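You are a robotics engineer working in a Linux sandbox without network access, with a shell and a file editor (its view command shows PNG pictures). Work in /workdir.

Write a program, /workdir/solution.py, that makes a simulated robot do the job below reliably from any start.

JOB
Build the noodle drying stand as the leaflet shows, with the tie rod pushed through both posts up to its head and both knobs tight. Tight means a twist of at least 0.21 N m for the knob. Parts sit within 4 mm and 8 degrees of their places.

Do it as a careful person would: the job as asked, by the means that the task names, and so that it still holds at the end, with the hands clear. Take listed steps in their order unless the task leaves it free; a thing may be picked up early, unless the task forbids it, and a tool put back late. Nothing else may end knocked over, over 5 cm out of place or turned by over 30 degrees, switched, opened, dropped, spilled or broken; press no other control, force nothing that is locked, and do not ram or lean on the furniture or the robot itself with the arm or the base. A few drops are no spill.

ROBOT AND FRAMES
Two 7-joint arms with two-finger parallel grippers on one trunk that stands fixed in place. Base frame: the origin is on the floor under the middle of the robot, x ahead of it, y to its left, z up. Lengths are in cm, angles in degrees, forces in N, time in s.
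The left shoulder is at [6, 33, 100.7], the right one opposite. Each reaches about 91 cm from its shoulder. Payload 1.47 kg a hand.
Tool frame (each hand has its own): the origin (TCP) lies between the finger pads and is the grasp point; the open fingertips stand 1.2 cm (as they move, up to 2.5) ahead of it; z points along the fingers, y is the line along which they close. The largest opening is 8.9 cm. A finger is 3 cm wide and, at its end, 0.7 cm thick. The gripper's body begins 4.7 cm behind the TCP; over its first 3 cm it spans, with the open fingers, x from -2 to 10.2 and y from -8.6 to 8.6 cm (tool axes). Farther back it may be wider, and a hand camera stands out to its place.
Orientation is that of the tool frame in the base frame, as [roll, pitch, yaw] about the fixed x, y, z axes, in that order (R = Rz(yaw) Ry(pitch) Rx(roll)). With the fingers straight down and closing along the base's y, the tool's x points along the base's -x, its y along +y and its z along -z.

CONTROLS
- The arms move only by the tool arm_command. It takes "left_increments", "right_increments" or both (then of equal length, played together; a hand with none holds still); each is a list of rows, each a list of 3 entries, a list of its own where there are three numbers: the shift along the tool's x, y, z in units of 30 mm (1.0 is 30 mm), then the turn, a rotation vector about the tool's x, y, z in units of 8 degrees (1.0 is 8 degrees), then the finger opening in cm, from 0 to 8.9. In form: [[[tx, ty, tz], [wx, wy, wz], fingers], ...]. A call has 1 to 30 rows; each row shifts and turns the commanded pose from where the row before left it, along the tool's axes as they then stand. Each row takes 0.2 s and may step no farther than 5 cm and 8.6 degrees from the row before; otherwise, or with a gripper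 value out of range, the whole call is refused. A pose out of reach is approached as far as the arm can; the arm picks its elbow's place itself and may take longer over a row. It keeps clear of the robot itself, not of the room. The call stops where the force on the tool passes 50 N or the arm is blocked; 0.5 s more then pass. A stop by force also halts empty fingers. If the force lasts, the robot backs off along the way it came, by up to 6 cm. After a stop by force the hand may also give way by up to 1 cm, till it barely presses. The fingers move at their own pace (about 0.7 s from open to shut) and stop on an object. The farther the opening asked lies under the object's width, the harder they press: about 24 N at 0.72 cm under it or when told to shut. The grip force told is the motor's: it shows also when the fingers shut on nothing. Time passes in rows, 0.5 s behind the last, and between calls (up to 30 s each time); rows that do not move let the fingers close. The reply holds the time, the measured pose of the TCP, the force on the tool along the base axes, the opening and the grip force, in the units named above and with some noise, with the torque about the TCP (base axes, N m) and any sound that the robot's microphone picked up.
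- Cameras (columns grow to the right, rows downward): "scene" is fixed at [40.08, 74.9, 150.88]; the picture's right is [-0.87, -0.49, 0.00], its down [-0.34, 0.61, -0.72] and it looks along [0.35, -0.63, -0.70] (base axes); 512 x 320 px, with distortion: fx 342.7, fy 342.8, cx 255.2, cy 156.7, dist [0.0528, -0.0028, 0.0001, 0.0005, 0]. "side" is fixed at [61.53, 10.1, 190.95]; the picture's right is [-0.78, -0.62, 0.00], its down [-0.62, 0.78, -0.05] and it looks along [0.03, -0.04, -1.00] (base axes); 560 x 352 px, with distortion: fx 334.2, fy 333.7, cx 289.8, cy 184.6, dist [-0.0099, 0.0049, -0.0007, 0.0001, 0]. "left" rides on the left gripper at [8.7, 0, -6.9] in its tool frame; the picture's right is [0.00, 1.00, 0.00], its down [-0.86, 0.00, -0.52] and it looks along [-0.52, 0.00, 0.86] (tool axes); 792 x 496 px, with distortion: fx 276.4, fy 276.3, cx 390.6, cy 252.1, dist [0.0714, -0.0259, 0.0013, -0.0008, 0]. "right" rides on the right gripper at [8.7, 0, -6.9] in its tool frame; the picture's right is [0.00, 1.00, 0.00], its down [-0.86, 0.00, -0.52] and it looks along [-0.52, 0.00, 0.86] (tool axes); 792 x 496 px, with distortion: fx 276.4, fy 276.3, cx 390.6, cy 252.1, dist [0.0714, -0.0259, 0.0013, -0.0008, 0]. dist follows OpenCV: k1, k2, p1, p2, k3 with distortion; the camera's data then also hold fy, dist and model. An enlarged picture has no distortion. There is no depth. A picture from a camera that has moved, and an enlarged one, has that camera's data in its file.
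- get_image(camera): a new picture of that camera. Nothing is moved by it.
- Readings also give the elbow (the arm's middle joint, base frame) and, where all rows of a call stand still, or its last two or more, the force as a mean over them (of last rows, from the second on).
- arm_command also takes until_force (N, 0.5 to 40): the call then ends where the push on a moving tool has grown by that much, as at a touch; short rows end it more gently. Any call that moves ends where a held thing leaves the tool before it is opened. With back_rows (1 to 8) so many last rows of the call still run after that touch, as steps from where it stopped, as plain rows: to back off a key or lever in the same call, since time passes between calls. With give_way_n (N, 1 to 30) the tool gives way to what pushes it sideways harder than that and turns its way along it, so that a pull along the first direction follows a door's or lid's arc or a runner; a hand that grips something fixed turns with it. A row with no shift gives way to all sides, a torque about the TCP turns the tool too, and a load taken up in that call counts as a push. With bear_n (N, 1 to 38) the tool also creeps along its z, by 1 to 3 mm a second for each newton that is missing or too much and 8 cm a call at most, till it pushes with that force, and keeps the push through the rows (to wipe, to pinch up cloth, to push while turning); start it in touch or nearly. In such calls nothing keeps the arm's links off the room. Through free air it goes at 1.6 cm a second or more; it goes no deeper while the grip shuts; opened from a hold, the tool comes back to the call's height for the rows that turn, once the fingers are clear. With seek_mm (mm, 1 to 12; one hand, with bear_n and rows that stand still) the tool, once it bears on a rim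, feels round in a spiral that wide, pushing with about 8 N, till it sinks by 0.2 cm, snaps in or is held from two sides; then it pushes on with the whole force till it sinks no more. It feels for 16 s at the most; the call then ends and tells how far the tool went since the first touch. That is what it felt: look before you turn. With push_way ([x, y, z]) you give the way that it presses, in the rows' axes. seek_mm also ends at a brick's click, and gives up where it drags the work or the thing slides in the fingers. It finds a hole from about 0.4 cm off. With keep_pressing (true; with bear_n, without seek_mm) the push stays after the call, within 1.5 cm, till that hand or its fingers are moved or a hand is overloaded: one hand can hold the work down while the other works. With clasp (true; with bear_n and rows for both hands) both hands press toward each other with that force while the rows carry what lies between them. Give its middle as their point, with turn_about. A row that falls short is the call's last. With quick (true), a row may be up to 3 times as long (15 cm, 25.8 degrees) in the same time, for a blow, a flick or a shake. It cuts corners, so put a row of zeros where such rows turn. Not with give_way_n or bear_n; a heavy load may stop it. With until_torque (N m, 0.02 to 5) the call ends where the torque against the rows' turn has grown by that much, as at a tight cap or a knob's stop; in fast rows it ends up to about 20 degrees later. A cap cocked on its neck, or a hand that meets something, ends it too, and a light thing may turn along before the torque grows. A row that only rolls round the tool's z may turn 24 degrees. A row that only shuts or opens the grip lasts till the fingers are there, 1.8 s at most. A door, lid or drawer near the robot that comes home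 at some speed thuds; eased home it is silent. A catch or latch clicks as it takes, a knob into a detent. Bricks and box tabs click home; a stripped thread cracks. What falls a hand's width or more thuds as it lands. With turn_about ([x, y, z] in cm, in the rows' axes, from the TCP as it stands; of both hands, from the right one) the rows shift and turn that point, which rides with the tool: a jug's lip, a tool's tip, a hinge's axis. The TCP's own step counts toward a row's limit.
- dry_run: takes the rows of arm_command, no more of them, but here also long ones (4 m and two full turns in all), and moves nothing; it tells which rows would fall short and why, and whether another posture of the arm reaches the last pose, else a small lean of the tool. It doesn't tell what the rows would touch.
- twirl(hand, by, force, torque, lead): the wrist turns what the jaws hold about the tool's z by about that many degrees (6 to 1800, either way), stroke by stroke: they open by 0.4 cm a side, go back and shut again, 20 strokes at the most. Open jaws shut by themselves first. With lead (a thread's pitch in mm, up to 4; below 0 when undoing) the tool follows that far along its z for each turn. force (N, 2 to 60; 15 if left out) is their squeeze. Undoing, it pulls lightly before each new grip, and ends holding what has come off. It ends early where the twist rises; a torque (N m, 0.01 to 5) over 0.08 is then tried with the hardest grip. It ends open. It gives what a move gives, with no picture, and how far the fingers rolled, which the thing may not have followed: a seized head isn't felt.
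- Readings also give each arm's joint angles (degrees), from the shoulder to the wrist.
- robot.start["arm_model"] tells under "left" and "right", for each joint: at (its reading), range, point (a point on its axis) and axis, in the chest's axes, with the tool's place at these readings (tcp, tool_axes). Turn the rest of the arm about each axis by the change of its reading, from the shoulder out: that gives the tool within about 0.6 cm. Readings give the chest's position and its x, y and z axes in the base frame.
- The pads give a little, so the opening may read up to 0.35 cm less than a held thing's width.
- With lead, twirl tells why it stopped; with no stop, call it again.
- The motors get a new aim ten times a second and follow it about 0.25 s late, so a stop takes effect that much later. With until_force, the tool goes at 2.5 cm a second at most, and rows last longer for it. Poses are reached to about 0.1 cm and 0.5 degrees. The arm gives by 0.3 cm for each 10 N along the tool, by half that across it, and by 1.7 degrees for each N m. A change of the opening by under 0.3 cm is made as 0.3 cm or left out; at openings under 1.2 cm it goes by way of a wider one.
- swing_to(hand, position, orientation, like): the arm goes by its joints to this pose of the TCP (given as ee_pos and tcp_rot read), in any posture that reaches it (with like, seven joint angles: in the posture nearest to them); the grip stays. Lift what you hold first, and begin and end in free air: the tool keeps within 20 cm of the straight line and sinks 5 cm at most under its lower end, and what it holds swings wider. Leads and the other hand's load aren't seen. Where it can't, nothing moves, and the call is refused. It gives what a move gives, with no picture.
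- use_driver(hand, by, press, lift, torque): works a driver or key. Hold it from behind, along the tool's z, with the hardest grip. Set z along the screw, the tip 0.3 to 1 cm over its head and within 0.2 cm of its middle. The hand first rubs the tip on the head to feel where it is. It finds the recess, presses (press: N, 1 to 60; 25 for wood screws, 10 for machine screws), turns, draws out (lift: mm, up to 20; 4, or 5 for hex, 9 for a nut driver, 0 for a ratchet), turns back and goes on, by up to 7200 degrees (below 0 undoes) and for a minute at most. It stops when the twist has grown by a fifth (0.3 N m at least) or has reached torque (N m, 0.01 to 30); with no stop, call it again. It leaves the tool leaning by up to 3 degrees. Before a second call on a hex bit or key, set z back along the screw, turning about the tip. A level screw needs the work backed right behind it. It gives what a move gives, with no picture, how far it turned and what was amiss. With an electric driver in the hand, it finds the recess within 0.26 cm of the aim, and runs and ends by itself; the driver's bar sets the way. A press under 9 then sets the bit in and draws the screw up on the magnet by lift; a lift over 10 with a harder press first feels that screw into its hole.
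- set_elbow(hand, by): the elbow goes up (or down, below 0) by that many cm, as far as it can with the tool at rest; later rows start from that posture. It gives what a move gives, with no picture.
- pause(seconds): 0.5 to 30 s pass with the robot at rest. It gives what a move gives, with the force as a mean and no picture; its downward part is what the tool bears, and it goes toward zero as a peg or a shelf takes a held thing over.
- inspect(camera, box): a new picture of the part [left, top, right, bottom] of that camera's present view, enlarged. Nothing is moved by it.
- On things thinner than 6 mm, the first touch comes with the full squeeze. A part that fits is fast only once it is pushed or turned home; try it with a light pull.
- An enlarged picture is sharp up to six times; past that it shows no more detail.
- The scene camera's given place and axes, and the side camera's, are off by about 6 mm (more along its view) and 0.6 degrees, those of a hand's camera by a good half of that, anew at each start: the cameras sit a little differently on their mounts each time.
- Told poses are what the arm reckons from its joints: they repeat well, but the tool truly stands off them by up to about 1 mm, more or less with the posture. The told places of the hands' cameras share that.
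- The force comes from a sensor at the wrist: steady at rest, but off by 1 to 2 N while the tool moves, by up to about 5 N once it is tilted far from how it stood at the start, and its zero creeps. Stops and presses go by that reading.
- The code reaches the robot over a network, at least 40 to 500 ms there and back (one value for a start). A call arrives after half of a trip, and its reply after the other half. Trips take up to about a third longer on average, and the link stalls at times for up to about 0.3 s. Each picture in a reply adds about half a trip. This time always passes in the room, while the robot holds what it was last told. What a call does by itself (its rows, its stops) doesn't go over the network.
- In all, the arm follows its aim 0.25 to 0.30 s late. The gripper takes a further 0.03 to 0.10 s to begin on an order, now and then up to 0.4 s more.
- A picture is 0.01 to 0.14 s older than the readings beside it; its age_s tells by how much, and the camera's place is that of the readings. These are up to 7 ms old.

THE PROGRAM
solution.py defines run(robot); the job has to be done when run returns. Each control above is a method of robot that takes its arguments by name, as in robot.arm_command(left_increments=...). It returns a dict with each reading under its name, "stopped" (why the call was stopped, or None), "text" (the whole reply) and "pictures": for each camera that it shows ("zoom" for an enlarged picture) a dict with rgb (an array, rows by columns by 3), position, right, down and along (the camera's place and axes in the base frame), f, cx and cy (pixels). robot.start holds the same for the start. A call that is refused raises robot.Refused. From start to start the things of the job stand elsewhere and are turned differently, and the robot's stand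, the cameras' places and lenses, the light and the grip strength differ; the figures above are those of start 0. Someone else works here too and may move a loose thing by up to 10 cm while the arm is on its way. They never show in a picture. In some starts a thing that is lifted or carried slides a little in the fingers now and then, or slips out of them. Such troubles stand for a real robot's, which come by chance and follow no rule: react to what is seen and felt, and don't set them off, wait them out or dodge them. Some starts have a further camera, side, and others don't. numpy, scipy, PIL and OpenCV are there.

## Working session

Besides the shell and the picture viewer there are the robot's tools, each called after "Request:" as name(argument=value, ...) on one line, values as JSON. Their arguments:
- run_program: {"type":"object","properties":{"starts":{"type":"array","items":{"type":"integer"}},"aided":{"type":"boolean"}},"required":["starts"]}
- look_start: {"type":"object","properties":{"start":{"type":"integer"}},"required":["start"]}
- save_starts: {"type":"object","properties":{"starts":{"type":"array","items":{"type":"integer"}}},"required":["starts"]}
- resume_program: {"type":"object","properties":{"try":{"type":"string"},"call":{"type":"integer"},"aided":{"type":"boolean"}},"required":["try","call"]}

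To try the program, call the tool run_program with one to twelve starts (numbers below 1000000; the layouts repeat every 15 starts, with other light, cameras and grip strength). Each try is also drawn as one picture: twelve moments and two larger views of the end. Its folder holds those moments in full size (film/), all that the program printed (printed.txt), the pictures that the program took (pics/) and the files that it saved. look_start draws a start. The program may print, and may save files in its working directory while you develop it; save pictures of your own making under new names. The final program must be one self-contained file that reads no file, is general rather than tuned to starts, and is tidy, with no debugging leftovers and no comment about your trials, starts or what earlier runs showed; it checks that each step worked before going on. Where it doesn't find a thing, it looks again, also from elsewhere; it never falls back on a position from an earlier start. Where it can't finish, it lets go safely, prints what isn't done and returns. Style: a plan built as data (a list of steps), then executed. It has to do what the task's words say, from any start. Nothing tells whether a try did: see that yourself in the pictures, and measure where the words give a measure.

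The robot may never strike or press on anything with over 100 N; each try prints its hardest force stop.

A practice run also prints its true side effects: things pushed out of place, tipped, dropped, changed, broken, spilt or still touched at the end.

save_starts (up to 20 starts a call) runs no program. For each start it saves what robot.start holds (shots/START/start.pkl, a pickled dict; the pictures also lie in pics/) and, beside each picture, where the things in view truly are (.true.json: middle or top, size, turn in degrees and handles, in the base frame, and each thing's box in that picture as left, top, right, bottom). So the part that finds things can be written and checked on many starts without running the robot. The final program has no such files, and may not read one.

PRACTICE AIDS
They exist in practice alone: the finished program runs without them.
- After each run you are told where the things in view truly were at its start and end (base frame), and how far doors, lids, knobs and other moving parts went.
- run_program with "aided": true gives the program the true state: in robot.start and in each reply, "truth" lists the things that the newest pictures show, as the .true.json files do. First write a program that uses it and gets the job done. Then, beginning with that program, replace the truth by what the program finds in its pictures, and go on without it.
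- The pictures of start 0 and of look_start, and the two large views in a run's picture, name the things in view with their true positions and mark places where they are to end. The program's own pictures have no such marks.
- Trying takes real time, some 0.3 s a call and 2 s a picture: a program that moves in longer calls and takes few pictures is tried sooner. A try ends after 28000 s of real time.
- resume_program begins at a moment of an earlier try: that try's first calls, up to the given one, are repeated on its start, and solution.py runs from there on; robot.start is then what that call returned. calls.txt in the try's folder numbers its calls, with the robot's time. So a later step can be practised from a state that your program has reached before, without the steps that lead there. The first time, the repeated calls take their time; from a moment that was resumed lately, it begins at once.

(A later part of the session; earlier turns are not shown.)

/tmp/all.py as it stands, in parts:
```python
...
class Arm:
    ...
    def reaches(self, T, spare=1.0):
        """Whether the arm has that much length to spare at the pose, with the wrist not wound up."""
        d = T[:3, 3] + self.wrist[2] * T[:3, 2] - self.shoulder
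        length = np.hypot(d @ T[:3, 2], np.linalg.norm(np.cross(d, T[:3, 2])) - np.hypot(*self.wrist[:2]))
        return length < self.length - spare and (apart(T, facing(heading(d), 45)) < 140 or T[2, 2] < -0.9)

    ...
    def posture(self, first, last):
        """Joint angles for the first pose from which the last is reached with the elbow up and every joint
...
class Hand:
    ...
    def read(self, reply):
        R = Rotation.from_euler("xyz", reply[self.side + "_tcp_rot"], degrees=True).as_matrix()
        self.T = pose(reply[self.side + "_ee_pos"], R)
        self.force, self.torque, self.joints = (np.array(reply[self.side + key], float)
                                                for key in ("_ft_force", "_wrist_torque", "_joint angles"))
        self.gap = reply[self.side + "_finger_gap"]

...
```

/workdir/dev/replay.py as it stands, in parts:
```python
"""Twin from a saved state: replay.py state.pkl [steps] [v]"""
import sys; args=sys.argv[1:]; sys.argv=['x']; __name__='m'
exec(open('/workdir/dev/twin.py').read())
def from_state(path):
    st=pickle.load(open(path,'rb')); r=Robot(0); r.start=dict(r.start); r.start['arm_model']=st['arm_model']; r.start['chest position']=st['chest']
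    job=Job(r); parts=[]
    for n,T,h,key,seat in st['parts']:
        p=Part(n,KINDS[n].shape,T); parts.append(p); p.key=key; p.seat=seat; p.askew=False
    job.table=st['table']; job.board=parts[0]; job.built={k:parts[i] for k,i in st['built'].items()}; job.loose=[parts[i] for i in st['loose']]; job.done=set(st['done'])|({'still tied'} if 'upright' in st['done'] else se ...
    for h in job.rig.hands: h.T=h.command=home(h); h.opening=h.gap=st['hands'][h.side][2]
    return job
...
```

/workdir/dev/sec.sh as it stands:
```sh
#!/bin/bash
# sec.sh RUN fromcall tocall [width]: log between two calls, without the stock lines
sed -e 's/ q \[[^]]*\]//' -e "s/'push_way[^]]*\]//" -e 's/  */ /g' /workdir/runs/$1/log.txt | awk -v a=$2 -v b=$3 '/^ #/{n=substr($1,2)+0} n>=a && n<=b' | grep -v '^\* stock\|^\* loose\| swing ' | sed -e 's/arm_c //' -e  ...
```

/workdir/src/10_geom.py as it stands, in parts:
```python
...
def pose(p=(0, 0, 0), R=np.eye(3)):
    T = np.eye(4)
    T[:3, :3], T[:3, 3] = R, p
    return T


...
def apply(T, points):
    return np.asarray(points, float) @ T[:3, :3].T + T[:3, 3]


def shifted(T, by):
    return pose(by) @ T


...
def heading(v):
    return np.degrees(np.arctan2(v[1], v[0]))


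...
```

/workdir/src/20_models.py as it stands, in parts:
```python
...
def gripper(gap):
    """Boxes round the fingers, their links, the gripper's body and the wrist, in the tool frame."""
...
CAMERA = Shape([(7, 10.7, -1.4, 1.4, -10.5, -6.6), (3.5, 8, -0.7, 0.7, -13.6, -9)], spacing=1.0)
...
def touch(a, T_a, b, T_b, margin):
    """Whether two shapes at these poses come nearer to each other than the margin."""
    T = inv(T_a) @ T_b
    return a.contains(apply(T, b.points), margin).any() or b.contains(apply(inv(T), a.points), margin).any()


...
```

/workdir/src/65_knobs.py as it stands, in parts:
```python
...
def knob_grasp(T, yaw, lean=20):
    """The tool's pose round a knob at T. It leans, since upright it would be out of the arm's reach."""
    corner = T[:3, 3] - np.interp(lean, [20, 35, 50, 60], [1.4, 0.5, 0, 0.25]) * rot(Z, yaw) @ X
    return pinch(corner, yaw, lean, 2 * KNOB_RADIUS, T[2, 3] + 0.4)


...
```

```bash
cd /workdir && cat src/20_models.py; for r in $(ls -d runs/03[5-9]_start*); do n=${r##*start}; l=$((n%15)); case $l in 0|3|12|13|14) echo "== $r L$l"; awk '/=====.*knob on its stud/{f=1} f&&/until_force.: 5/{print; getline; getline; print; getline; print; f=0}' $r/log.txt | sed -e 's/ f \[[^]]*\] tq \[[^]]*\]//' | cut -c1-150;; esac; done
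```

```text
# ---------------------------------------------------------------- the kit

class Shape:
    """A solid made of boxes (x0, x1, y0, y1, z0, z1) and of cylinders (radius, z0, z1) round z.

    trusted tells which edge points are matched to pictures. A rod's first cylinder is its shaft. spots are dark
    places that tell which way round it lies: the point, its normal, a lighter point, and their least log contrast.
    """

    def __init__(self, boxes=(), cylinders=(), spacing=0.3, shiny=False, trusted=None, rod=False, spots=()):
        b = np.array(boxes, float).reshape(-1, 3, 2)
        self.low, self.high = b.min(2), b.max(2)
        self.cylinders, self.spacing, self.shiny, self.trusted = list(cylinders), spacing, shiny, trusted
        self.rod, self.spots = rod, [np.array(column) for column in zip(*spots)]
        self.bounds = np.vstack([self.low, self.high] + [[(-r, -r, z0), (r, r, z1)] for r, z0, z1 in cylinders])
        self.creases = self._creases()
        self.points = np.vstack([self.creases[:, :3]] + [
            [[radius * x, radius * y, z] for z in self._steps(z0, z1) for x, y in ((1, 0), (0, 1), (-1, 0), (0, -1))]
            for radius, z0, z1 in self.cylinders])

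    def contains(self, P, grow=0.0):
        inside = ((P > self.bounds.min(0) - grow) & (P < self.bounds.max(0) + grow)).all(1)
        if inside.any():
            P = P[inside]
            found = ((P[:, None] > self.low - grow) & (P[:, None] < self.high + grow)).all(2).any(1)
            for radius, z0, z1 in self.cylinders:
                found |= (np.hypot(P[:, 0], P[:, 1]) < radius + grow) & (P[:, 2] > z0 - grow) & (P[:, 2] < z1 + grow)
            inside[inside] = found
        return inside

    def _steps(self, a, b):
        n = max(1, int(abs(b - a) / self.spacing))
        return a + (b - a) * (np.arange(n) + 0.5) / n

    def _creases(self):
        """Rows of point, tangent, the two faces' normals, and 1 for an outer edge or 0 for an inner."""
        rows, axes = [np.zeros((0, 13))], np.eye(3)
        for low, high in zip(self.low, self.high):
            for k, si, sj in np.ndindex(3, 2, 2):
                i, j = (k + 1) % 3, (k + 2) % 3
                along = self._steps(low[k], high[k])
                P = np.zeros((len(along), 3))
                P[:, k], P[:, i], P[:, j] = along, (low, high)[si][i], (low, high)[sj][j]
                a, b = axes[i] * (2 * si - 1), axes[j] * (2 * sj - 1)
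                on_a, on_b, across = (self.contains(P + 0.005 * d) for d in (a - b, b - a, a + b))
                for keep, n1, n2, outer in ((~on_a & ~on_b & ~across, a, b, 1),
                                            (on_b & across & ~on_a, a, -b, 0),
                                            (on_a & across & ~on_b, -a, b, 0)):
                    rows.append(np.c_[P[keep], np.tile(np.r_[axes[k], n1, n2, outer], (keep.sum(), 1))])
        for radius, z0, z1 in self.cylinders:
            t = self._steps(0, 2 * np.pi * radius) / radius
            out, one = np.c_[np.cos(t), np.sin(t), 0 * t], np.ones((len(t), 1))
            for z, face in ((z0, -Z), (z1, Z)):
                if not any(r > radius and a - 0.01 < z < b + 0.01 for r, a, b in self.cylinders):
                    rows.append(np.c_[out * radius + z * Z, np.cross(Z, out), out, one * face, one])
        return np.vstack(rows)

    def outline(self, eye):
        """Points and tangents of the edges that face the eye, and each one's outward direction
        (zero where the edge is no silhouette)."""
        c = self.creases
        sight = eye - c[:, :3]
        sight /= np.linalg.norm(sight, axis=1, keepdims=True)
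        facing = np.sort(np.c_[(sight * c[:, 6:9]).sum(1), (sight * c[:, 9:12]).sum(1)], axis=1)
        outer = c[:, 12] > 0
        rim = outer & (facing[:, 0] <= 0) & (facing[:, 1] > 0)
        keep = (rim | (facing[:, 0] > np.where(outer, 0.2, 0.0))) & (not self.rod)
        rows = [np.c_[c[:, :6], (c[:, 6:9] + c[:, 9:12]) * rim[:, None]][keep]]
        distance = np.hypot(eye[0], eye[1])
        for radius, z0, z1 in self.cylinders:
            for side in (-1, 1) if distance > 1.5 * radius else ():
                t = np.arctan2(eye[1], eye[0]) + side * np.arccos(radius / distance)
                out, z = np.array([np.cos(t), np.sin(t), 0]), self._steps(z0, z1)
                rows.append(np.c_[out * radius + z[:, None] * Z, np.tile(np.r_[Z, out], (len(z), 1))])
        rows = np.vstack(rows)
        if self.trusted:
            rows = rows[self.trusted(rows[:, :3]) & rows[:, 6:].any(1)]
        return rows[:, :3], rows[:, 3:6], rows[:, 6:]

    def hides(self, eye, P, grow):
        """Whether the solid, grown by that much, lies between the eye and each point."""
        d = P - eye
        d[np.abs(d) < 1e-9] = 1e-9
        t0, t1 = (self.low - grow - eye) / d[:, None], (self.high + grow - eye) / d[:, None]
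        enter, leave = np.minimum(t0, t1).max(2), np.maximum(t0, t1).min(2)
        hidden = (np.maximum(enter, 0) < np.minimum(leave, 1)).any(1)
        for radius, z0, z1 in self.cylinders:
            a, b = (d[:, :2] ** 2).sum(1), d[:, :2] @ eye[:2]
            root = np.sqrt(np.maximum(b * b - a * (eye[:2] @ eye[:2] - (radius + grow) ** 2), 0))
            ends = np.sort(np.c_[z0 - grow - eye[2], z1 + grow - eye[2]] / d[:, 2:], axis=1)
            hidden |= (np.maximum((-b - root) / a, ends[:, 0]).clip(0)
                       < np.minimum((-b + root) / a, ends[:, 1]).clip(None, 1))
        return hidden


def mirrored(boxes, axis):
    """The boxes and their mirror images across the plane normal to that axis."""
    sign = np.ones(6)
    sign[2 * axis:2 * axis + 2] = -1
    return list(boxes) + [tuple(sign * b) for b in boxes]


# Board: origin in the middle of its top, y along it.
BOARD_THICK, SOCKET_Y, SOCKET_DEPTH, SOCKET, CLEAT_HIGH = 2.84, 12.98, 1.92, 1.165, 0.58
BOARD = Shape(mirrored([(SOCKET, 7.48, -15.98, 15.98, -2.7, 0), (5.18, 5.73, -2.98, 2.98, 0, CLEAT_HIGH)], 0)
              + mirrored([(-SOCKET, SOCKET, SOCKET_Y + SOCKET, 15.98, -2.7, 0),
                          (1.02, 3.98, 9.69, 10.23, 0, CLEAT_HIGH), (-3.98, -1.02, 9.69, 10.23, 0, CLEAT_HIGH)], 1)
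              + [(-SOCKET, SOCKET, SOCKET - SOCKET_Y, SOCKET_Y - SOCKET, -2.7, 0)], spacing=0.4)

# Pan: origin under the middle of its floor, y along it. Only the straight parts of its rim are matched.
PAN_X, PAN_Y, PAN_HIGH, PAN_WALL = 5.03, 9.52, 2.15, 0.12
PAN = Shape(mirrored([(PAN_X - PAN_WALL, PAN_X, 1.2 - PAN_Y, PAN_Y - 1.2, 0, PAN_HIGH)], 0)
            + mirrored([(1.2 - PAN_X, PAN_X - 1.2, PAN_Y - PAN_WALL, PAN_Y, 0, PAN_HIGH)], 1)
            + [(PAN_WALL - PAN_X, PAN_X - PAN_WALL, PAN_WALL - PAN_Y, PAN_Y - PAN_WALL, 0, PAN_HIGH - 0.3)], shiny=True,
            trusted=lambda P: (P[:, 2] > PAN_HIGH - 0.01) & (np.abs(P[:, :2]) > [PAN_X - 0.01, PAN_Y - 0.01]).any(1))

# Post: origin in the middle of its foot, z toward the stud, y along the cross hole.
POST_HALF, HOLE_Z, HOLE, SHOULDER_Z, TENON_Z, STUD_Z = 1.095, 9.48, 0.675, 18.97, 20.66, 22.37
POST = Shape(mirrored([(HOLE, POST_HALF, -POST_HALF, POST_HALF, HOLE_Z - HOLE, HOLE_Z + HOLE)], 0)
             + [(-0.9, 0.9, -0.9, 0.9, 0, 0.19),
                (-POST_HALF, POST_HALF, -POST_HALF, POST_HALF, 0.19, HOLE_Z - HOLE),
                (-POST_HALF, POST_HALF, -POST_HALF, POST_HALF, HOLE_Z + HOLE, SHOULDER_Z),
                (-0.595, 0.595, -0.595, 0.595, SHOULDER_Z, TENON_Z)], [(0.28, TENON_Z, STUD_Z)], spacing=0.25,
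             spots=[((x, side * POST_HALF, HOLE_Z + z), side * Y, (x, side * POST_HALF, HOLE_Z + 5 * z), 0.2)
                    for side in (-1, 1) for x in (-0.3, 0.3) for z in (-0.3, 0.3)])

# Notched bar: origin in the middle of its underside, x along it.
BAR_LONG, BAR_HALF, BAR_HIGH, NOTCH_FLOOR, MORTISE, NOTCHES = 22.76, 1.195, 1.98, 0.98, 0.64, (3.6, 6.6, 9.6)
BAR = Shape(mirrored([(x0, x1, -BAR_HALF, BAR_HALF, z0, z1) for x0, x1, z0, z1 in (
    (MORTISE, BAR_LONG / 2, 0, NOTCH_FLOOR), (MORTISE, 2.9, NOTCH_FLOOR, BAR_HIGH),
    (4.3, 5.9, NOTCH_FLOOR, 1.75), (4.44, 5.76, 1.75, BAR_HIGH),
    (7.3, 8.9, NOTCH_FLOOR, 1.75), (7.44, 8.76, 1.75, BAR_HIGH),
    (10.3, BAR_LONG / 2, NOTCH_FLOOR, 1.75), (10.44, BAR_LONG / 2, 1.75, BAR_HIGH))], 0)
    + mirrored([(-MORTISE, MORTISE, MORTISE, BAR_HALF, 0, BAR_HIGH)], 1), spacing=0.25)

# Tie rod: origin under its head, z toward the tip.
TIE_LONG, TIE_RADIUS, HEAD_LONG, HEAD_RADIUS = 29.15, 0.595, 2.0, 1.085
TIE = Shape(cylinders=[(TIE_RADIUS, 0, TIE_LONG - 0.25), (0.42, TIE_LONG - 0.25, TIE_LONG),
                       (HEAD_RADIUS, -HEAD_LONG, 0)], spacing=0.25, shiny=True, rod=True,
            spots=[(HEAD_RADIUS * out - HEAD_LONG / 2 * Z, out, TIE_RADIUS * out + 3 * Z, 0.5)
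                   for out in (X, Y, -X, -Y)])
HEAD = Shape(cylinders=[(HEAD_RADIUS, 0.2 - HEAD_LONG, 0), (0.88, -HEAD_LONG, 0.2 - HEAD_LONG)], spacing=0.15,
             shiny=True, trusted=lambda P: P[:, 2] < -0.05)

# Knob: origin in the middle of its underside.
KNOB_HIGH, KNOB_RADIUS, NECK_HIGH = 2.2, 1.48, 0.8
KNOB = Shape(cylinders=[(1.03, 0, NECK_HIGH), (KNOB_RADIUS, NECK_HIGH, 1.97), (1.27, 1.97, KNOB_HIGH)], spacing=0.15)

# Drying rod, without its rounded ends: origin in its middle, z along it.
ROD_LONG, ROD_RADIUS = 31.74, 0.597
ROD = Shape(cylinders=[(ROD_RADIUS, -ROD_LONG / 2, ROD_LONG / 2)], spacing=0.25, rod=True)


def fingertip(gap):
    """How far the fingertips stand ahead of the TCP: they swing on 5.5 cm links."""
    return np.sqrt(5.5 ** 2 - (gap / 2 - 0.9) ** 2) - 3.0


@functools.lru_cache(None)
def gripper(gap):
    """Boxes round the fingers, their links, the gripper's body and the wrist, in the tool frame."""
    tip, y = fingertip(gap), gap / 2
    return Shape(mirrored([(-1.5, 1.5, y, y + 0.7, tip - 2, tip), (-1.5, 1.5, y, y + 1.3, -6, tip - 0.9),
                           (-1.6, 1.6, y, y + 2.2, -6, tip - 4.2), (-1.2, 1.2, y, y + 3.5, -6, tip - 5.2),
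                           (-1.2, 1.2, y, y + 4.8, -9.3, tip - 6.2)], 1)
                 + [(-2.6, 2.6, -5, 5, -8, -4.7), (-3.7, 3.7, -5.1, 5.1, -16.5, -8),
                    (-5.9, -3, -2.5, 2.5, -12.8, -8.2), (-4.3, 4.3, -5.3, 5.3, -29, -16.5)], spacing=1.0)


CAMERA = Shape([(7, 10.7, -1.4, 1.4, -10.5, -6.6), (3.5, 8, -0.7, 0.7, -13.6, -9)], spacing=1.0)
EYE = np.array([8.7, 0, -6.9])


def touch(a, T_a, b, T_b, margin):
    """Whether two shapes at these poses come nearer to each other than the margin."""
    T = inv(T_a) @ T_b
    return a.contains(apply(T, b.points), margin).any() or b.contains(apply(inv(T), a.points), margin).any()


class Part:
    """A thing and its pose: in the base frame, or in the tool frame of the hand that holds it."""

    def __init__(self, name, shape, T):
        self.name, self.shape, self.T = name, shape, T
        self.askew = True               # unless it was seen to lie flat, or in its holder
        self.hand = self.gap = None     # while it is held
        self.key = self.seat = None     # once it has a place in the stand

    def pose_in(self, view):
        return view.tools[self.hand.side] @ self.T if self.hand else self.T

== runs/035_start108 L3
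  #263 516s arm_c l [57.72 10.66 77.31] gap 4.04 q [ 28  27  -5 123 -23  12  43] 6 {'until_force': 5} 
  #265 518s arm_c l [57.69 10.62 81.36] gap 2.96 q [ 26  21  -2 124 -21  18  40] 3  
  #266 523s arm_c l [ 69.38  14.29 103.19] gap 2.96 q [ 28  30  -8  70 -14  71  65] 19  
  #364 750s arm_c r [55.85 -1.5  77.37] gap 4.04 q [ 28  30   4 119  -7  11   5] 6 {'until_force': 5} 
  #366 752s arm_c r [55.81 -1.51 81.39] gap 2.96 q [ 27  25   5 119  -6  16   5] 3  
  #367 757s arm_c r [ 71.27 -11.76 103.24] gap 2.96 q [  2  39  18  57   7  75 -62] 17  
== runs/038_start117 L12
  #276 546s arm_c l [55.67  8.7  77.25] gap 4.0 q [ 22  26   4 128  -5   7   1] 5 {'until_force': 5} 
  #278 548s arm_c l [55.62  8.7  81.28] gap 2.95 q [ 20  20   5 128  -4  13   1] 3  
  #279 553s arm_c l [ 68.88  14.9  103.18] gap 2.95 q [ 35  29 -19  73  -8  69  60] 19  
  #382 798s arm_c r [55.94 -9.29 77.06] gap 4.05 q [ -56   80   68  133 -167   43   92] 6 {'until_force': 5} 
  #384 801s arm_c r [56.01 -9.27 80.96] gap 2.95 q [ -58   76   73  135 -160   42   90] 3  
  #385 807s arm_c r [ 69.   -12.4  103.01] gap 2.95 q [-51  84  99  94 -46  49 -44] 17  
== runs/038_start118 L13
  #262 480s arm_c l [55.54  7.38 77.19] gap 4.0 q [ 26  26   1 126  -7   8   9] 5 {'until_force': 5} 
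  #264 482s arm_c l [55.5   7.49 81.16] gap 2.96 q [ 24  20   2 127  -6  13   8] 2  
  #265 487s arm_c l [ 68.45  14.84 103.09] gap 2.96 q [ 36  28 -19  75  -9  67  60] 18  
  #364 726s arm_c r [ 55.46 -10.75  77.02] gap 4.04 q [ -59   80   68  136 -168   46   93] 6 {'until_force': 5} 
  #366 728s arm_c r [ 55.45 -10.79  81.04] gap 2.96 q [ -61   75   73  138 -161   45   92] 3  
  #367 734s arm_c r [ 68.98 -12.38 102.97] gap 2.96 q [-51  85 100  95 -50  49 -41] 17  
== runs/038_start119 L14
  #300 611s arm_c l [58.13  3.47 77.34] gap 4.0 q [ 24  32   5 117  -7  12   4] 6 {'until_force': 5} 
  #302 613s arm_c l [58.12  3.5  81.33] gap 2.95 q [ 23  26   6 117  -6  17   3] 3  
  #303 618s arm_c l [ 70.67  14.72 103.38] gap 2.95 q [ 28  34  -9  64 -13  73  65] 21  
  #401 858s arm_c r [55.39 -9.2  77.26] gap 4.05 q [ 155  -64 -118  136   29  -60  -65] 6 {'until_force': 5} 
  #403 861s arm_c r [55.35 -9.15 81.29] gap 3.0 q [ 152  -58 -112  138   36  -56  -67] 3  
  #404 865s arm_c r [ 69.5  -11.64 103.22] gap 3.0 q [ 140  -38 -116   93   14   42  -72] 17  
== runs/039_start120 L0
  #249 493s arm_c l [57.27 15.79 77.07] gap 4.0 q [ -65   79   68  136 -168   46   94] 5 {'until_force': 5} 
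  #251 495s arm_c l [57.28 15.87 81.13] gap 3.01 q [ -67   75   74  139 -161   45   92] 3  
  #252 501s arm_c l [ 68.83  14.34 103.02] gap 3.01 q [ -19   46   76   94 -104   95  108] 21  
  #356 736s arm_c r [56.09 -1.61 77.3 ] gap 4.03 q [ 28  30   3 119  -6  11   5] 6 {'until_force': 5} 
  #358 738s arm_c r [56.07 -1.59 81.28] gap 2.94 q [ 28  25   4 119  -6  16   4] 2  
  #359 743s arm_c r [ 71.48 -11.19 103.26] gap 2.94 q [  6  40  12  55  10  76 -62] 18  
== runs/039_start123 L3
  #251 498s arm_c l [57.06 11.36 77.11] gap 4.0 q [ 149  -79 -117  135   13  -71  -69] 5 {'until_force': 5} 
  #253 501s arm_c l [57.04 11.4  81.09] gap 2.93 q [ 148  -73 -112  138   20  -70  -70] 3  
  #254 505s arm_c l [ 64.1    9.67 100.66] gap 2.93 q [175 -68 -94  89  53 -95 -82] 21  ['left hand out of reach, approached as far as the arm can: ro
  #280 555s arm_c l [55.8  -0.61 77.26] gap 4.05 q [ 30  32   3 116  -7  12   5] 5 {'until_force': 5} 
  #282 558s arm_c l [55.72 -0.54 81.25] gap 2.93 q [ 29  26   4 117  -6  17   5] 3  
  #283 562s arm_c l [ 69.43  12.92 103.25] gap 2.93 q [ 36  32 -19  69  -7  70  60] 19  
== runs/039_start132 L12
  #250 518s arm_c l [55.63  8.67 77.35] gap 3.99 q [ 23  25   3 128  -5   7   4] 6 {'until_force': 5} 
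  #252 520s arm_c l [55.63  8.67 81.46] gap 2.97 q [ 21  19   4 128  -4  13   3] 3  
  #253 525s arm_c l [ 68.77  14.56 103.15] gap 2.97 q [ 35  29 -19  73  -9  68  61] 19  
  #356 769s arm_c r [55.9  -9.15 77.04] gap 4.03 q [ 150  -78 -118  137   11  -68  -70] 5 {'until_force': 5} 
  #358 772s arm_c r [55.91 -9.13 81.08] gap 2.97 q [ 148  -72 -112  140   18  -66  -70] 3  
  #359 777s arm_c r [ 69.28 -12.32 103.06] gap 2.97 q [ 130  -53 -103   96    6   39  -74] 17  
```

```bash
cd /workdir && cat > /tmp/t1.py <<'E'
import sys; sys.argv=['x']
exec(open('/workdir/dev/replay.py').read().replace("args=sys.argv[1:]","args=[]"))
job=from_state('runs/039_start123/state_244.pkl')
hand=job.left; knob=[p for p in job.loose if p.name=='knob'][1]
def why(T,margin,gap):
    out=[]
    if not hand.arm.reaches(T): out.append('reach')
    for nm,shape in (('grip',gripper(gap)),('cam',CAMERA)):
        for p in job.stand+job.loose:
            if p is not knob and touch(shape,T,p.shape,p.T,margin): out.append(nm+'-'+p.name)
        if apply(T,shape.points)[:,2].min()<job.table+margin: out.append('table')
    return out
ah=heading(knob.T[:3,3]-hand.arm.shoulder)
for lean in (10,20,35,50,60):
  for turn in range(-100,101,20):
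    T=knob_grasp(pose(knob.T[:3,3]),ah-turn,lean)
    print(lean,turn,why(T,0.1,4.1),why(shifted(T,2*Z),0.1,4.1),why(shifted(T,4*Z),0.6,4.1), hand.arm.posture(T,T)[0].round())
E
python3 /tmp/t1.py
```

```text
10 -100 [] [] ['grip-bar', 'cam-bar'] [ 44.  38. -19. 101.   3.  46. 103.]
10 -80 [] ['cam-bar'] ['grip-bar', 'cam-bar'] [ 42.  35. -18. 106.  -0.  40.  85.]
10 -60 [] ['cam-bar'] ['grip-bar', 'cam-bar'] [ 40.  32. -15. 110.  -2.  34.  66.]
10 -40 ['grip-bar'] ['cam-bar'] ['grip-bar', 'cam-bar'] [ 35.  30. -11. 114.  -3.  29.  46.]
10 -20 ['grip-bar'] ['grip-bar'] ['grip-bar', 'cam-bar'] [ 29.  29.  -5. 116.  -3.  26.  24.]
10 0 ['grip-bar'] ['grip-bar'] ['grip-bar', 'cam-bar'] [ 21.  29.   2. 117.  -2.  25.   1.]
10 20 ['grip-bar'] ['grip-bar'] ['grip-bar'] [ 14.  29.   8. 116.  -1.  26. -22.]
10 40 ['grip-bar'] ['grip-bar'] ['grip-bar'] [  7.  31.  14. 114.  -0.  29. -44.]
10 60 ['grip-bar'] ['grip-bar'] ['grip-bar'] [  3.  33.  18. 110.  -1.  34. -64.]
10 80 ['grip-bar'] ['grip-bar'] ['grip-bar'] [  0.  35.  21. 106.  -3.  40. -83.]
10 100 ['grip-board', 'grip-bar'] ['grip-bar'] ['grip-bar'] [  -0.   38.   22.  101.   -6.   46. -101.]
20 -100 [] ['cam-bar'] ['cam-bar'] [ 50.  41. -23.  97.  -5.  51. 111.]
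20 -80 [] ['cam-bar'] ['cam-bar'] [ 52.  37. -25. 106.  -9.  40.  95.]
20 -60 [] ['cam-bar'] ['cam-bar'] [ 51.  33. -25. 114. -11.  28.  78.]
20 -40 [] ['cam-bar'] ['cam-bar'] [ 50.  30. -24. 120.  -8.  18.  55.]
20 -20 [] [] ['cam-bar'] [ 40.  28. -16. 124.  -5.  11.  29.]
20 0 [] [] ['grip-bar', 'cam-bar'] [ 22.  27.   1. 126.  -2.   8.   1.]
20 20 ['grip-bar'] ['grip-bar'] ['grip-bar', 'cam-bar'] [  4.  28.  18. 124.   0.  11. -25.]
20 40 ['grip-bar'] ['grip-bar'] ['grip-bar', 'cam-bar'] [ -7.  31.  27. 120.   3.  18. -51.]
20 60 ['grip-bar'] ['grip-bar'] ['grip-bar', 'cam-bar'] [-10.  34.  29. 114.   6.  28. -74.]
20 80 ['grip-bar'] ['grip-bar'] ['grip-bar', 'cam-bar'] [ -9.  38.  28. 106.   5.  39. -93.]
20 100 ['grip-board', 'grip-bar'] ['grip-bar'] ['grip-bar', 'cam-bar'] [  -6.   42.   27.   97.    2.   51. -109.]
35 -100 [] ['cam-bar'] ['cam-bar'] [ 59.  49. -31.  90. -11.  60. 118.]
35 -80 [] ['cam-bar'] ['cam-bar'] [ 58.  40. -28. 104. -26.  44. 113.]
35 -60 [] ['cam-bar'] ['cam-bar'] [ 81.  47. -52. 118.   3.  21.  77.]
35 -40 [] ['cam-bar'] ['cam-bar'] [ 81.  45. -49. 126.  24.   4.  40.]
35 -20 [] ['cam-bar'] ['cam-bar'] [ 57.  34. -26. 131.  28. -12.   8.]
35 0 [] [] ['cam-bar'] [ 23.  29.   0. 134.   1. -18.  -1.]
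35 20 [] [] ['cam-bar'] [-12.  34.  26. 131. -27. -12.  -8.]
35 40 [] ['cam-bar'] ['cam-bar'] [-35.  45.  49. 126. -25.   4. -39.]
35 60 [] ['cam-bar'] ['cam-bar'] [-37.  49.  53. 118.  -8.  21. -74.]
35 80 [] ['cam-bar'] ['grip-bar', 'cam-bar'] [ -26.   47.   43.  105.    8.   41. -101.]
35 100 ['grip-bar'] ['grip-bar', 'cam-bar'] ['grip-bar', 'cam-bar'] [ -12.   48.   30.   90.   12.   60. -119.]
50 -100 [] [] ['cam-bar'] [ 60.  57. -28.  80. -22.  72. 126.]
50 -80 [] [] ['cam-bar'] [ 65.  47. -31. 100. -36.  52. 125.]
50 -60 [] [] ['cam-bar'] [ 79.  46. -47. 116. -44.  26. 121.]
50 -40 [] [] ['cam-bar'] [ 58.  48. -12. 112.  89. -36. -28.]
50 -20 [] [] ['cam-bar'] [ 51.  40. -15. 134.  33. -39.   6.]
50 0 [] [] ['cam-bar'] [ 23.  37.   0. 138.   0. -45.  -0.]
50 20 [] [] ['cam-bar'] [ -8.  40.  18. 134. -32. -38.  -8.]
50 40 [] ['cam-bar'] ['cam-bar'] [-14.  48.  15. 112. -90. -35.  28.]
50 60 [] ['cam-bar'] ['cam-bar'] [-52.  68.  63. 119. -19.  20. -77.]
50 80 ['grip-board'] ['cam-bar'] ['cam-bar'] [ -36.   58.   51.  102.   11.   45. -110.]
50 100 ['grip-board', 'grip-post'] ['grip-post', 'cam-bar'] ['grip-post', 'cam-bar'] [ -17.   58.   33.   80.   17.   71. -124.]
60 -100 ['grip-knob'] [] [] [ 64.  66. -34.  71. -20.  80. 126.]
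60 -80 [] [] [] [ 70.  53. -33.  97. -39.  58. 130.]
60 -60 [] [] [] [ 54.  39. -14. 112. -77.  52. 144.]
60 -40 [] [] [] [ 73.  57. -25. 115.  84. -37.  -9.]
60 -20 [] [] [] [ 77.  57. -42. 137.  21. -45.  40.]
60 0 [] [] [] [ -57.   76.   74.  133. -153.   47.   88.]
60 20 [] [] ['cam-bar'] [-31.  57.  42. 137. -21. -45. -40.]
60 40 [] [] ['cam-bar'] [-31.  58.  29. 115. -85. -34.   8.]
60 60 [] [] ['cam-bar'] [ -31.   47.   41.  114.   60.   37. -137.]
60 80 ['grip-board'] [] ['cam-bar'] [ -39.   65.   53.   98.   15.   51. -116.]
60 100 ['grip-board', 'grip-post'] ['grip-post', 'grip-tie rod'] ['grip-post', 'grip-tie rod', 'cam-bar'] [ -18.   66.   34.   71.   20.   80. -126.]
```

```bash
cd /workdir && dev/sec.sh 039_start141 104 215 230
```

```text
 #104 225s l [55.18 -11.53 85.25] f [0.4 -0.8 -1.3] tq [0.01 -0.16 0.08] gap 8.87 6 
 #106 230s r [70.74 -51.88 85.84] f [0.2 -1.4 0.1] tq [0.14 0.02 0.16] gap 2.39 6 
* tie rod 0.90 140 [-0.01 -0.24 -0.24 -0.19 0.02 -0.] | est-true [-0.01 -0.08 0.22] tie rod yaw -83.0 tilt 90
 #108 233s r [69.49 -44.33 81.81] f [0.2 -1.3 -0.2] tq [0.15 -0.01 0.16] gap 2.39 3 
* tie rod 0.80 279 [0.04 0.01 0.09 -0.05 0.09 -0.] | est-true [0.08 -0.04 0.16] tie rod yaw -83.0 tilt 90
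 #110 235s r [69.64 -44.2 80.39] f [0.3 -1.5 0.] tq [0.15 0.02 0.17] gap 2.39 1 
 #111 237s r [69.65 -44.17 77.9] f [0.5 -1.6 0.1] tq [0.18 0.06 0.2] gap 2.39 6 {'until_force': 5} 
 #112 238s r [69.7 -44.15 77.97] f [1. -1.5 1.5] tq [0.15 0.04 0.17] gap 1.2 1 
 #113 240s r [69.68 -44.21 81.94] f [0.3 -1.9 -0.8] tq [0.18 0.07 0.21] gap 1.2 3 
 #114 243s r [67.33 -34.74 86.29] f [0.8 -0.4 -0.9] tq [-0.02 0.09 0.11] gap 1.2 11 
 #115 244s r [67.48 -32.46 86.32] f [1. 0. -0.8] tq [-0.03 0.11 0.12] gap 1.2 1 
* board 0.87 395 [-0.06 -0.03 0.06 0. -0. -0.09]
* post 0.93 215 [0.01 -0.04 -0.02 0.08 0.21 0.01] | est-true [-0.08 0.03 0.03] post yaw -94.0 tilt 0
* post on board [0.01 -13.02 -1.94 0.08 0.21 0.01]
* tie rod 0.96 262 [0.24 0.03 0.01 0.1 -0.46 0.01] | est-true [-0.02 -0. 0.] tie rod yaw -4.0 tilt 90
* aim error [0.31 -0.06 0.08 0.03 -0.52 0.26]
 #118 246s r [67.32 -32.51 86.5] f [0.6 0. -0.9] tq [-0.06 0.08 0.08] gap 1.2 1 
 #119 248s l [55.21 -11.54 85.24] f [0.1 -1.6 -0.9] tq [0.03 -0.13 0.22] gap 0.0 1 
 #120 250s l [55.19 -11.58 108.07] f [0.4 -1.7 -1.2] tq [0.02 -0.15 0.22] gap 0.0 6 
 #122 257s l [76.02 15.84 80.76] f [1.3 -0.5 0.4] tq [0.11 0.13 -0.14] gap 0.0 15 
 #123 259s l [76.04 15.78 79.63] f [1.5 -0.7 1.5] tq [0.19 0.14 -0.12] gap 0.0 7 {'until_force': 3} ["stopped in row 7 (left hand): F
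 #124 260s l [76.09 15.79 79.62] f [-6.2 1.7 18.2] tq [0.08 0.32 -0.21] gap 0.0 3 {'bear_n': 20, 'keep_pressing': True, } 
 #125 262s r [67.43 -30.58 86.54] f [0.8 -4.1 0.] tq [-0.04 0.1 0.02] gap 1.2 8 {'until_force': 9} 
 #126 265s r [67.72 -27.7 86.93] f [0.5 -5.2 -0.4] tq [-0.16 0.11 0.06] gap 1.2 10 {'until_force': 9} 
 #127 272s r [68.3 -18.84 86.75] f [0.9 -5.1 -0.3] tq [-0.16 0.12 0.07] gap 1.2 28 {'until_force': 9} 
 #128 274s r [68.54 -16.19 86.62] f [0.5 -5.4 -0.2] tq [-0.14 0.09 0.05] gap 1.2 10 {'until_force': 9} 
 #129 275s r [68.47 -16.21 86.55] f [1.5 -4. -0.4] tq [-0.11 0.1 0.05] gap 1.2 1 
 #130 276s r [68.45 -16.27 86.53] f [0.8 -2.9 0.9] tq [-0.03 0.13 0.13] gap 1.2 1 
 #131 277s r [68.45 -16.29 86.52] f [0.9 -3. 1.4] tq [-0.04 0.12 0.11] gap 1.2 1 
 #132 278s r [68.44 -16.19 86.35] f [0.6 -0.6 0.7] tq [-0.01 0.07 0.09] gap 2.39 1 
 #133 279s r [68.47 -18.19 90.43] f [1. 0.1 0.4] tq [-0.03 0.1 0.11] gap 2.39 3 
===== tie rod through the left post from call 133 t 279
 #134 281s r [68.4 -18.3 108.16] f [0.7 -0.1 0.3] tq [-0.02 0.07 0.07] gap 2.79 5 
 #136 287s r [63.68 -3.5 88.54] f [0.3 -1.9 -0.2] tq [0.16 -0.01 0.24] gap 2.79 5 
* board 0.87 282 [0.13 -0.04 0.02 -0. -0. 0.08]
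* tie rod 0.77 123 [1.56 0.92 -0.5 3.25 -6.03 -0.13] | est-true [-0.02 0.32 0.14] tie rod yaw -8.0 tilt 97
* tie [1.55 0.94 14.98 3.2 -6.43 0.] hole [2.96 1.31 40.15]
 #139 290s r [66.76 -4.58 87.46] f [0.4 -2.3 0.3] tq [0.17 0.04 0.29] gap 2.79 1 
 #140 292s r [68.85 -4.62 86.2] f [0.4 -1.9 -0.4] tq [0.15 -0.05 0.24] gap 2.79 5 {'until_force': 5} 
 #141 293s r [68.82 -4.67 86.17] f [1.1 -1.8 1.] tq [0.03 -0.01 0.23] gap 1.16 1 
 #142 294s r [68.81 -4.66 86.17] f [1. -1.7 1.2] tq [0.03 -0.03 0.23] gap 1.16 1 
 #143 296s r [68.94 -4.43 85.19] f [-0.2 -0.6 2.1] tq [0.14 -0.01 0.21] gap 1.16 4 
 #144 302s r [69.74 4.46 84.79] f [-0.3 -7.6 1.6] tq [-0.21 -0.02 0.19] gap 1.16 28 {'until_force': 9} 
 #145 303s r [69.61 5.6 85.22] f [-0.1 -7.2 0.9] tq [-0.25 -0.04 0.13] gap 1.16 1 
* board 0.98 232 [0. -0.03 0.02 -0. 0. -0.07]
* tie rod 0.87 91 [-0.24 -0.54 -0.28 -1.28 0.46 -0.01] | est-true [0.2 -0.06 0.24] tie rod yaw -4.0 tilt 90
* aim error [-0.29 -0.56 -0.29 -1.36 0.61 -0.05]
 #148 305s r [69.74 5.75 85.28] f [0.5 -8.5 2.4] tq [-0.5 -0.02 0.29] gap 1.2 1 
 #149 308s r [69.99 7.6 85.29] f [-0.2 -4.2 1.6] tq [0.01 -0.02 0.24] gap 1.16 12 {'until_force': 9} ["stopped in row 10 (right hand): F
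* bound at 26.77 (0, 0)
 #150 309s r [69.73 6.62 85.3] f [0.5 0.6 1.5] tq [-0.16 -0.04 0.34] gap 1.16 4 
 #151 311s r [69.98 7.53 85.25] f [0.1 -3.8 2.] tq [-0.19 -0.01 0.28] gap 1.16 9 {'until_force': 9} ["stopped in row 7 (right hand): F
* bound at 26.69 (0, 0)
 #152 313s r [69.39 6.62 85.39] f [2. 0.1 3.5] tq [-0.43 0.02 0.48] gap 1.2 4 
 #153 314s r [69.62 6.55 85.39] f [1.7 1.9 3.8] tq [-0.5 0.02 0.47] gap 1.2 1 
 #154 316s r [70.03 7.56 85.26] f [1.1 -3.9 2.5] tq [-0.29 -0.02 0.43] gap 1.2 10 {'until_force': 11} ["stopped in row 10 (right hand): F
* bound at 26.73 (np.float64(-0.5), np.float64(-0.0))
 #155 318s r [69.51 6.6 85.11] f [2.9 1.3 3.7] tq [-0.51 0.04 0.64] gap 1.2 4 
 #156 320s r [69.99 7.45 84.76] f [0.3 -3.5 0.2] tq [-0.16 -0.01 0.42] gap 1.2 10 {'until_force': 11} ["stopped in row 9 (right hand): F
* bound at 26.61 (np.float64(0.5), np.float64(0.0))
 #157 322s r [69.49 6.53 85.31] f [1.7 1.4 1.9] tq [-0.21 -0.03 0.49] gap 1.2 4 
 #158 324s r [69.91 7.44 84.92] f [0.9 -3.8 1.2] tq [-0.01 0.01 0.38] gap 1.2 10 {'until_force': 11} ["stopped in row 9 (right hand): F
* bound at 26.60 (np.float64(0.0), np.float64(0.5))
 #159 326s r [69.8 6.51 85.25] f [1.3 0.7 0.7] tq [0.02 0.03 0.46] gap 1.2 4 
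 #160 329s r [70.22 7.46 85.15] f [0.4 -4.2 0.5] tq [0.05 -0.04 0.34] gap 1.16 10 {'until_force': 11} ["stopped in row 9 (right hand): F
* bound at 26.63 (np.float64(0.0), np.float64(-0.5))
 #161 330s r [69.68 6.48 85.54] f [1.8 0.9 1.] tq [-0.08 -0.02 0.46] gap 1.2 4 
 #162 333s r [70.04 7.7 85.3] f [-0.2 -4. 0.3] tq [-0.05 0.02 0.37] gap 1.2 10 {'until_force': 12} ["stopped in row 10 (right hand): F
* bound at 26.87 (np.float64(-1.0), np.float64(-0.0))
 #163 334s r [69.77 6.63 85.05] f [1.4 -0.2 1.9] tq [-0.17 0.01 0.43] gap 1.16 5 
 #164 337s r [69.89 7.51 84.82] f [-0.2 -4.3 1.2] tq [0.05 0.02 0.31] gap 1.16 9 {'until_force': 12} ["stopped in row 8 (right hand): F
* bound at 26.67 (np.float64(1.0), np.float64(0.0))
 #165 338s r [69.26 6.59 85.15] f [2.7 1.2 1.6] tq [-0.16 0. 0.6] gap 1.2 4 
 #166 341s r [69.78 7.62 85.28] f [0.8 -3.8 2.4] tq [0.05 0.01 0.32] gap 1.16 10 {'until_force': 12} ["stopped in row 9 (right hand): F
* bound at 26.79 (np.float64(0.0), np.float64(1.0))
 #167 342s r [69.89 6.65 85.17] f [1.3 0.7 2.2] tq [-0.24 0.04 0.42] gap 1.16 5 
 #168 345s r [70.54 7.49 84.95] f [-0.4 -4.6 1.5] tq [0.02 -0.04 0.33] gap 1.16 9 {'until_force': 15} ["stopped in row 9 (right hand): F
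* bound at 26.66 (np.float64(0.0), np.float64(-1.0))
 #169 347s r [69.94 6.62 85.31] f [2. 0.8 0.9] tq [-0.02 0.03 0.48] gap 1.16 4 
!!!!! trouble at call 169 the tie rod does not slide in | push_tie_rod:1594 < thread_tie_rod:1654 < carry_out:1951
 #170 348s r [69.95 6.47 85.25] f [0.3 -1.4 0.2] tq [0.12 0.04 0.2] gap 1.99 1 
 #171 351s r [64.85 5.56 88.27] f [0.5 -1.7 0.] tq [0.13 0.01 0.24] gap 1.99 12 {'until_force': 8} 
 #172 353s r [64.9 5.36 108.09] f [0.5 -1.6 0.] tq [0.13 0.02 0.22] gap 1.99 5 
 #174 358s l [75.5 18.22 83.64] f [1.3 -0.4 0.8] tq [0.13 0.14 -0.15] gap 0.0 12 {'until_force': 8} 
 #175 361s l [75.43 18.39 108.15] f [0.9 -0.5 1.3] tq [0.18 0.12 -0.1] gap 0.0 7 
* board 0.97 538 [-0.04 0.14 0.06 -0. -0. 0.07]
* views board | est-true [0.02 0.09 0.17] base board yaw -94.0 tilt 0
===== tie rod through the left post from call 190 t 389
 #191 396s l [41.98 38. 109.96] f [-0.2 -0.2 -0.1] tq [0.03 -0.03 0.] gap 0.0 1 
 #193 402s l [76.16 15.94 80.97] f [1.4 0.1 1.2] tq [0.12 0.15 -0.16] gap 0.0 15 
 #194 404s l [76.13 15.92 79.63] f [1.4 0. 1.4] tq [0.14 0.16 -0.15] gap 0.0 7 {'until_force': 3} ["stopped in row 7 (left hand): F
 #195 405s l [76.18 15.92 79.61] f [-6.5 2.1 18.3] tq [0.03 0.33 -0.22] gap 0.0 3 {'bear_n': 20, 'keep_pressing': True, } 
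 #197 410s r [64.94 6.89 88.75] f [0.7 -1.6 0.7] tq [0.12 0.09 0.23] gap 2.79 5 
* board 0.91 334 [0.07 -0.12 -0.08 -0. -0. -0.02]
* tie rod 0.69 172 [-0.05 -0.44 0.03 -4.38 1.66 0.04] | est-true [-0.93 -0.71 0.83] tie rod yaw -5.0 tilt 82
* tie [-0.2 -0.52 25.81 -3.81 1.94 0.] hole [-0.79 -1.43 29.36]
 #200 414s r [66.85 6.62 85.67] f [0.7 -1.4 -0.1] tq [0.12 0.05 0.19] gap 2.79 1 
 #201 416s r [68.97 6.43 84.31] f [0.1 -1.6 0.] tq [0.15 0.01 0.21] gap 2.79 6 {'until_force': 5} 
 #202 418s r [68.97 6.38 84.3] f [0.3 -1.7 0.1] tq [0.16 0.02 0.22] gap 0.0 1 
!!!!! trouble at call 202 the fingers did not close on the tie rod | close_on:1306 < thread_tie_rod:1644 < carry_out:1951
 #203 421s r [66.16 5.9 89.51] f [0.4 -1.7 0.] tq [0.15 0. 0.22] gap 0.0 12 {'until_force': 8} 
 #204 423s r [66.09 5.91 108.1] f [0.4 -2. 0.] tq [0.16 0.02 0.26] gap 0.0 5 
 #206 429s l [75.53 18.39 83.63] f [1.5 -0.5 0.7] tq [0.13 0.14 -0.15] gap 0.0 12 {'until_force': 8} 
 #207 431s l [75.44 18.41 108.2] f [1. -0.4 1.6] tq [0.19 0.13 -0.11] gap 0.0 7 
```

```bash
cd /workdir && ls runs/039_start141 | tr '\n' ' ' | cut -c1-1500; ls runs/039_start141/pics | tr '\n' ' ' | cut -c1-1500; cat dev/show.py dev/showb.py; cat runs/039_start141/printed.txt | cut -c1-300 | head -30
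```

```text
calls.txt dbg_031_pan.pkl dbg_033_pan.pkl dbg_041_pan.pkl dbg_047_pan.pkl dbg_056_post.pkl dbg_058_post.pkl dbg_066_post.pkl dbg_072_post.pkl dbg_081_post.pkl dbg_083_post.pkl dbg_091_post.pkl dbg_098_post.pkl dbg_107_tierod.pkl dbg_109_tierod.pkl dbg_117_post.pkl dbg_117_tierod.pkl dbg_138_tierod.pkl dbg_147_tierod.pkl dbg_190_bar.pkl dbg_190_board.pkl dbg_190_knob.pkl dbg_190_rod.pkl dbg_190_tierod.pkl dbg_199_tierod.pkl dbg_222_bar.pkl dbg_222_board.pkl dbg_222_knob.pkl dbg_222_rod.pkl dbg_222_tierod.pkl dbg_231_tierod.pkl dbg_254_bar.pkl dbg_254_board.pkl dbg_254_knob.pkl dbg_254_rod.pkl dbg_254_tierod.pkl dbg_263_tierod.pkl dbg_286_bar.pkl dbg_286_board.pkl dbg_286_knob.pkl dbg_286_rod.pkl dbg_286_tierod.pkl dbg_295_tierod.pkl dbg_320_bar.pkl dbg_320_board.pkl dbg_320_knob.pkl dbg_320_rod.pkl dbg_320_tierod.pkl dbg_329_tierod.pkl film film.png log.txt pics printed.txt solution.py state_026.pkl state_051.pkl state_076.pkl state_102.pkl state_133.pkl state_190.pkl state_222.pkl state_254.pkl state_286.pkl state_320.pkl 
000_left.json 000_left.png 000_right.json 000_right.png 000_scene.json 000_scene.png 000_side.json 000_side.png 005_left.json 005_left.png 007_left.json 007_left.png 010_left.json 010_left.png 013_left.json 013_left.png 015_left.json 015_left.png 020_right.json 020_right.png 023_right.json 023_right.png 026_right.json 026_right.png 028_right.json 028_right.png 031_right.json 031_right.png 041_right.json 041_right.png 044_right.json 044_right.png 053_right.json 053_right.png 054_left.json 054_left.png 060_right.json 060_right.png 061_left.json 061_left.png 073_right.json 073_right.png 075_right.json 075_right.png 084_right.json 084_right.png 085_left.json 085_left.png 091_right.json 091_right.png 092_left.json 092_left.png 103_right.json 103_right.png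 105_right.json 105_right.png 114_right.json 114_right.png 115_left.json 115_left.png 122_right.json 122_right.png 123_left.json 123_left.png 134_right.json 134_right.png 136_right.json 136_right.png 144_right.json 144_right.png 145_left.json 145_left.png 168_right.json 168_right.png 169_left.json 169_left.png 178_right.json 178_right.png 179_left.json 179_left.png 213_left.json 213_left.png 215_left.json 215_left.png 217_left.json 217_left.png 221_right.json 221_right.png 223_right.json 223_right.png 225_right.json 225_right.png 235_right.json 235_right.png 236_left.json 236_left.png 248_left.json 248_left.png 250_left.json 250_left.png 252_left.json 252_left.png 256_right.json 256_right.png 258_right.json 258_right.png 260_right
import sys; sys.path.insert(0,'/workdir/dev')
from off import *
# show.py out.png pkl... : every view of each pickle, with the part drawn
out=sys.argv[1]; rows=[]
for f in sys.argv[2:]:
    V,S,p,tr=loadd(f)
    ims=[draw(v,[p],S,scale=2) for v in V[-2:]]
    while len(ims)<2: ims.append(0*ims[0])
    rows.append(np.hstack(ims))
im=np.vstack(rows); s=min(1,2000/im.shape[1])
Image.fromarray(cv2.resize(im,None,fx=s,fy=s,interpolation=cv2.INTER_AREA)).save(out)
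import sys; sys.path.insert(0,'/workdir/dev')
from off import *
out=sys.argv[1]; rows=[]
for f in sys.argv[2:]:
    V,S,p,tr=loadd(f)
    ims=[draw(v,[p,S[0]],S,scale=2) for v in V[-2:]]
    while len(ims)<2: ims.append(0*ims[0])
    rows.append(np.hstack(ims))
im=np.vstack(rows); s=min(1,2000/im.shape[1])
Image.fromarray(cv2.resize(im,None,fx=s,fy=s,interpolation=cv2.INTER_AREA)).save(out)
tie rod through the left post: the tie rod does not slide in
   at call 169
tie rod through the left post: the fingers did not close on the tie rod
   at call 202
tie rod through the left post: the fingers did not close on the tie rod
   at call 234
tie rod through the left post: the fingers did not close on the tie rod
   at call 266
tie rod through the left post: the tie rod slipped out of the fingers
   at call 300
tie rod through the left post: the fingers did not close on the tie rod
   at call 332
Not done: tie rod through the left post, tie rod up to its head, left bar, right bar, left knob on its stud, left knob tight, right knob on its stud, right knob tight, posts upright, tie rod still up to its head, drying rod at -3.6 cm, drying rod at +9.6 cm, drying rod at -6.6 cm, drying rod at +6.6
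end at call 338 t 705 cpu 75
```

```bash
cd /workdir && python3 dev/show.py /tmp/a.png runs/039_start141/dbg_138_tierod.pkl runs/039_start141/dbg_147_tierod.pkl runs/039_start141/dbg_199_tierod.pkl
```

```text
(no output)
```

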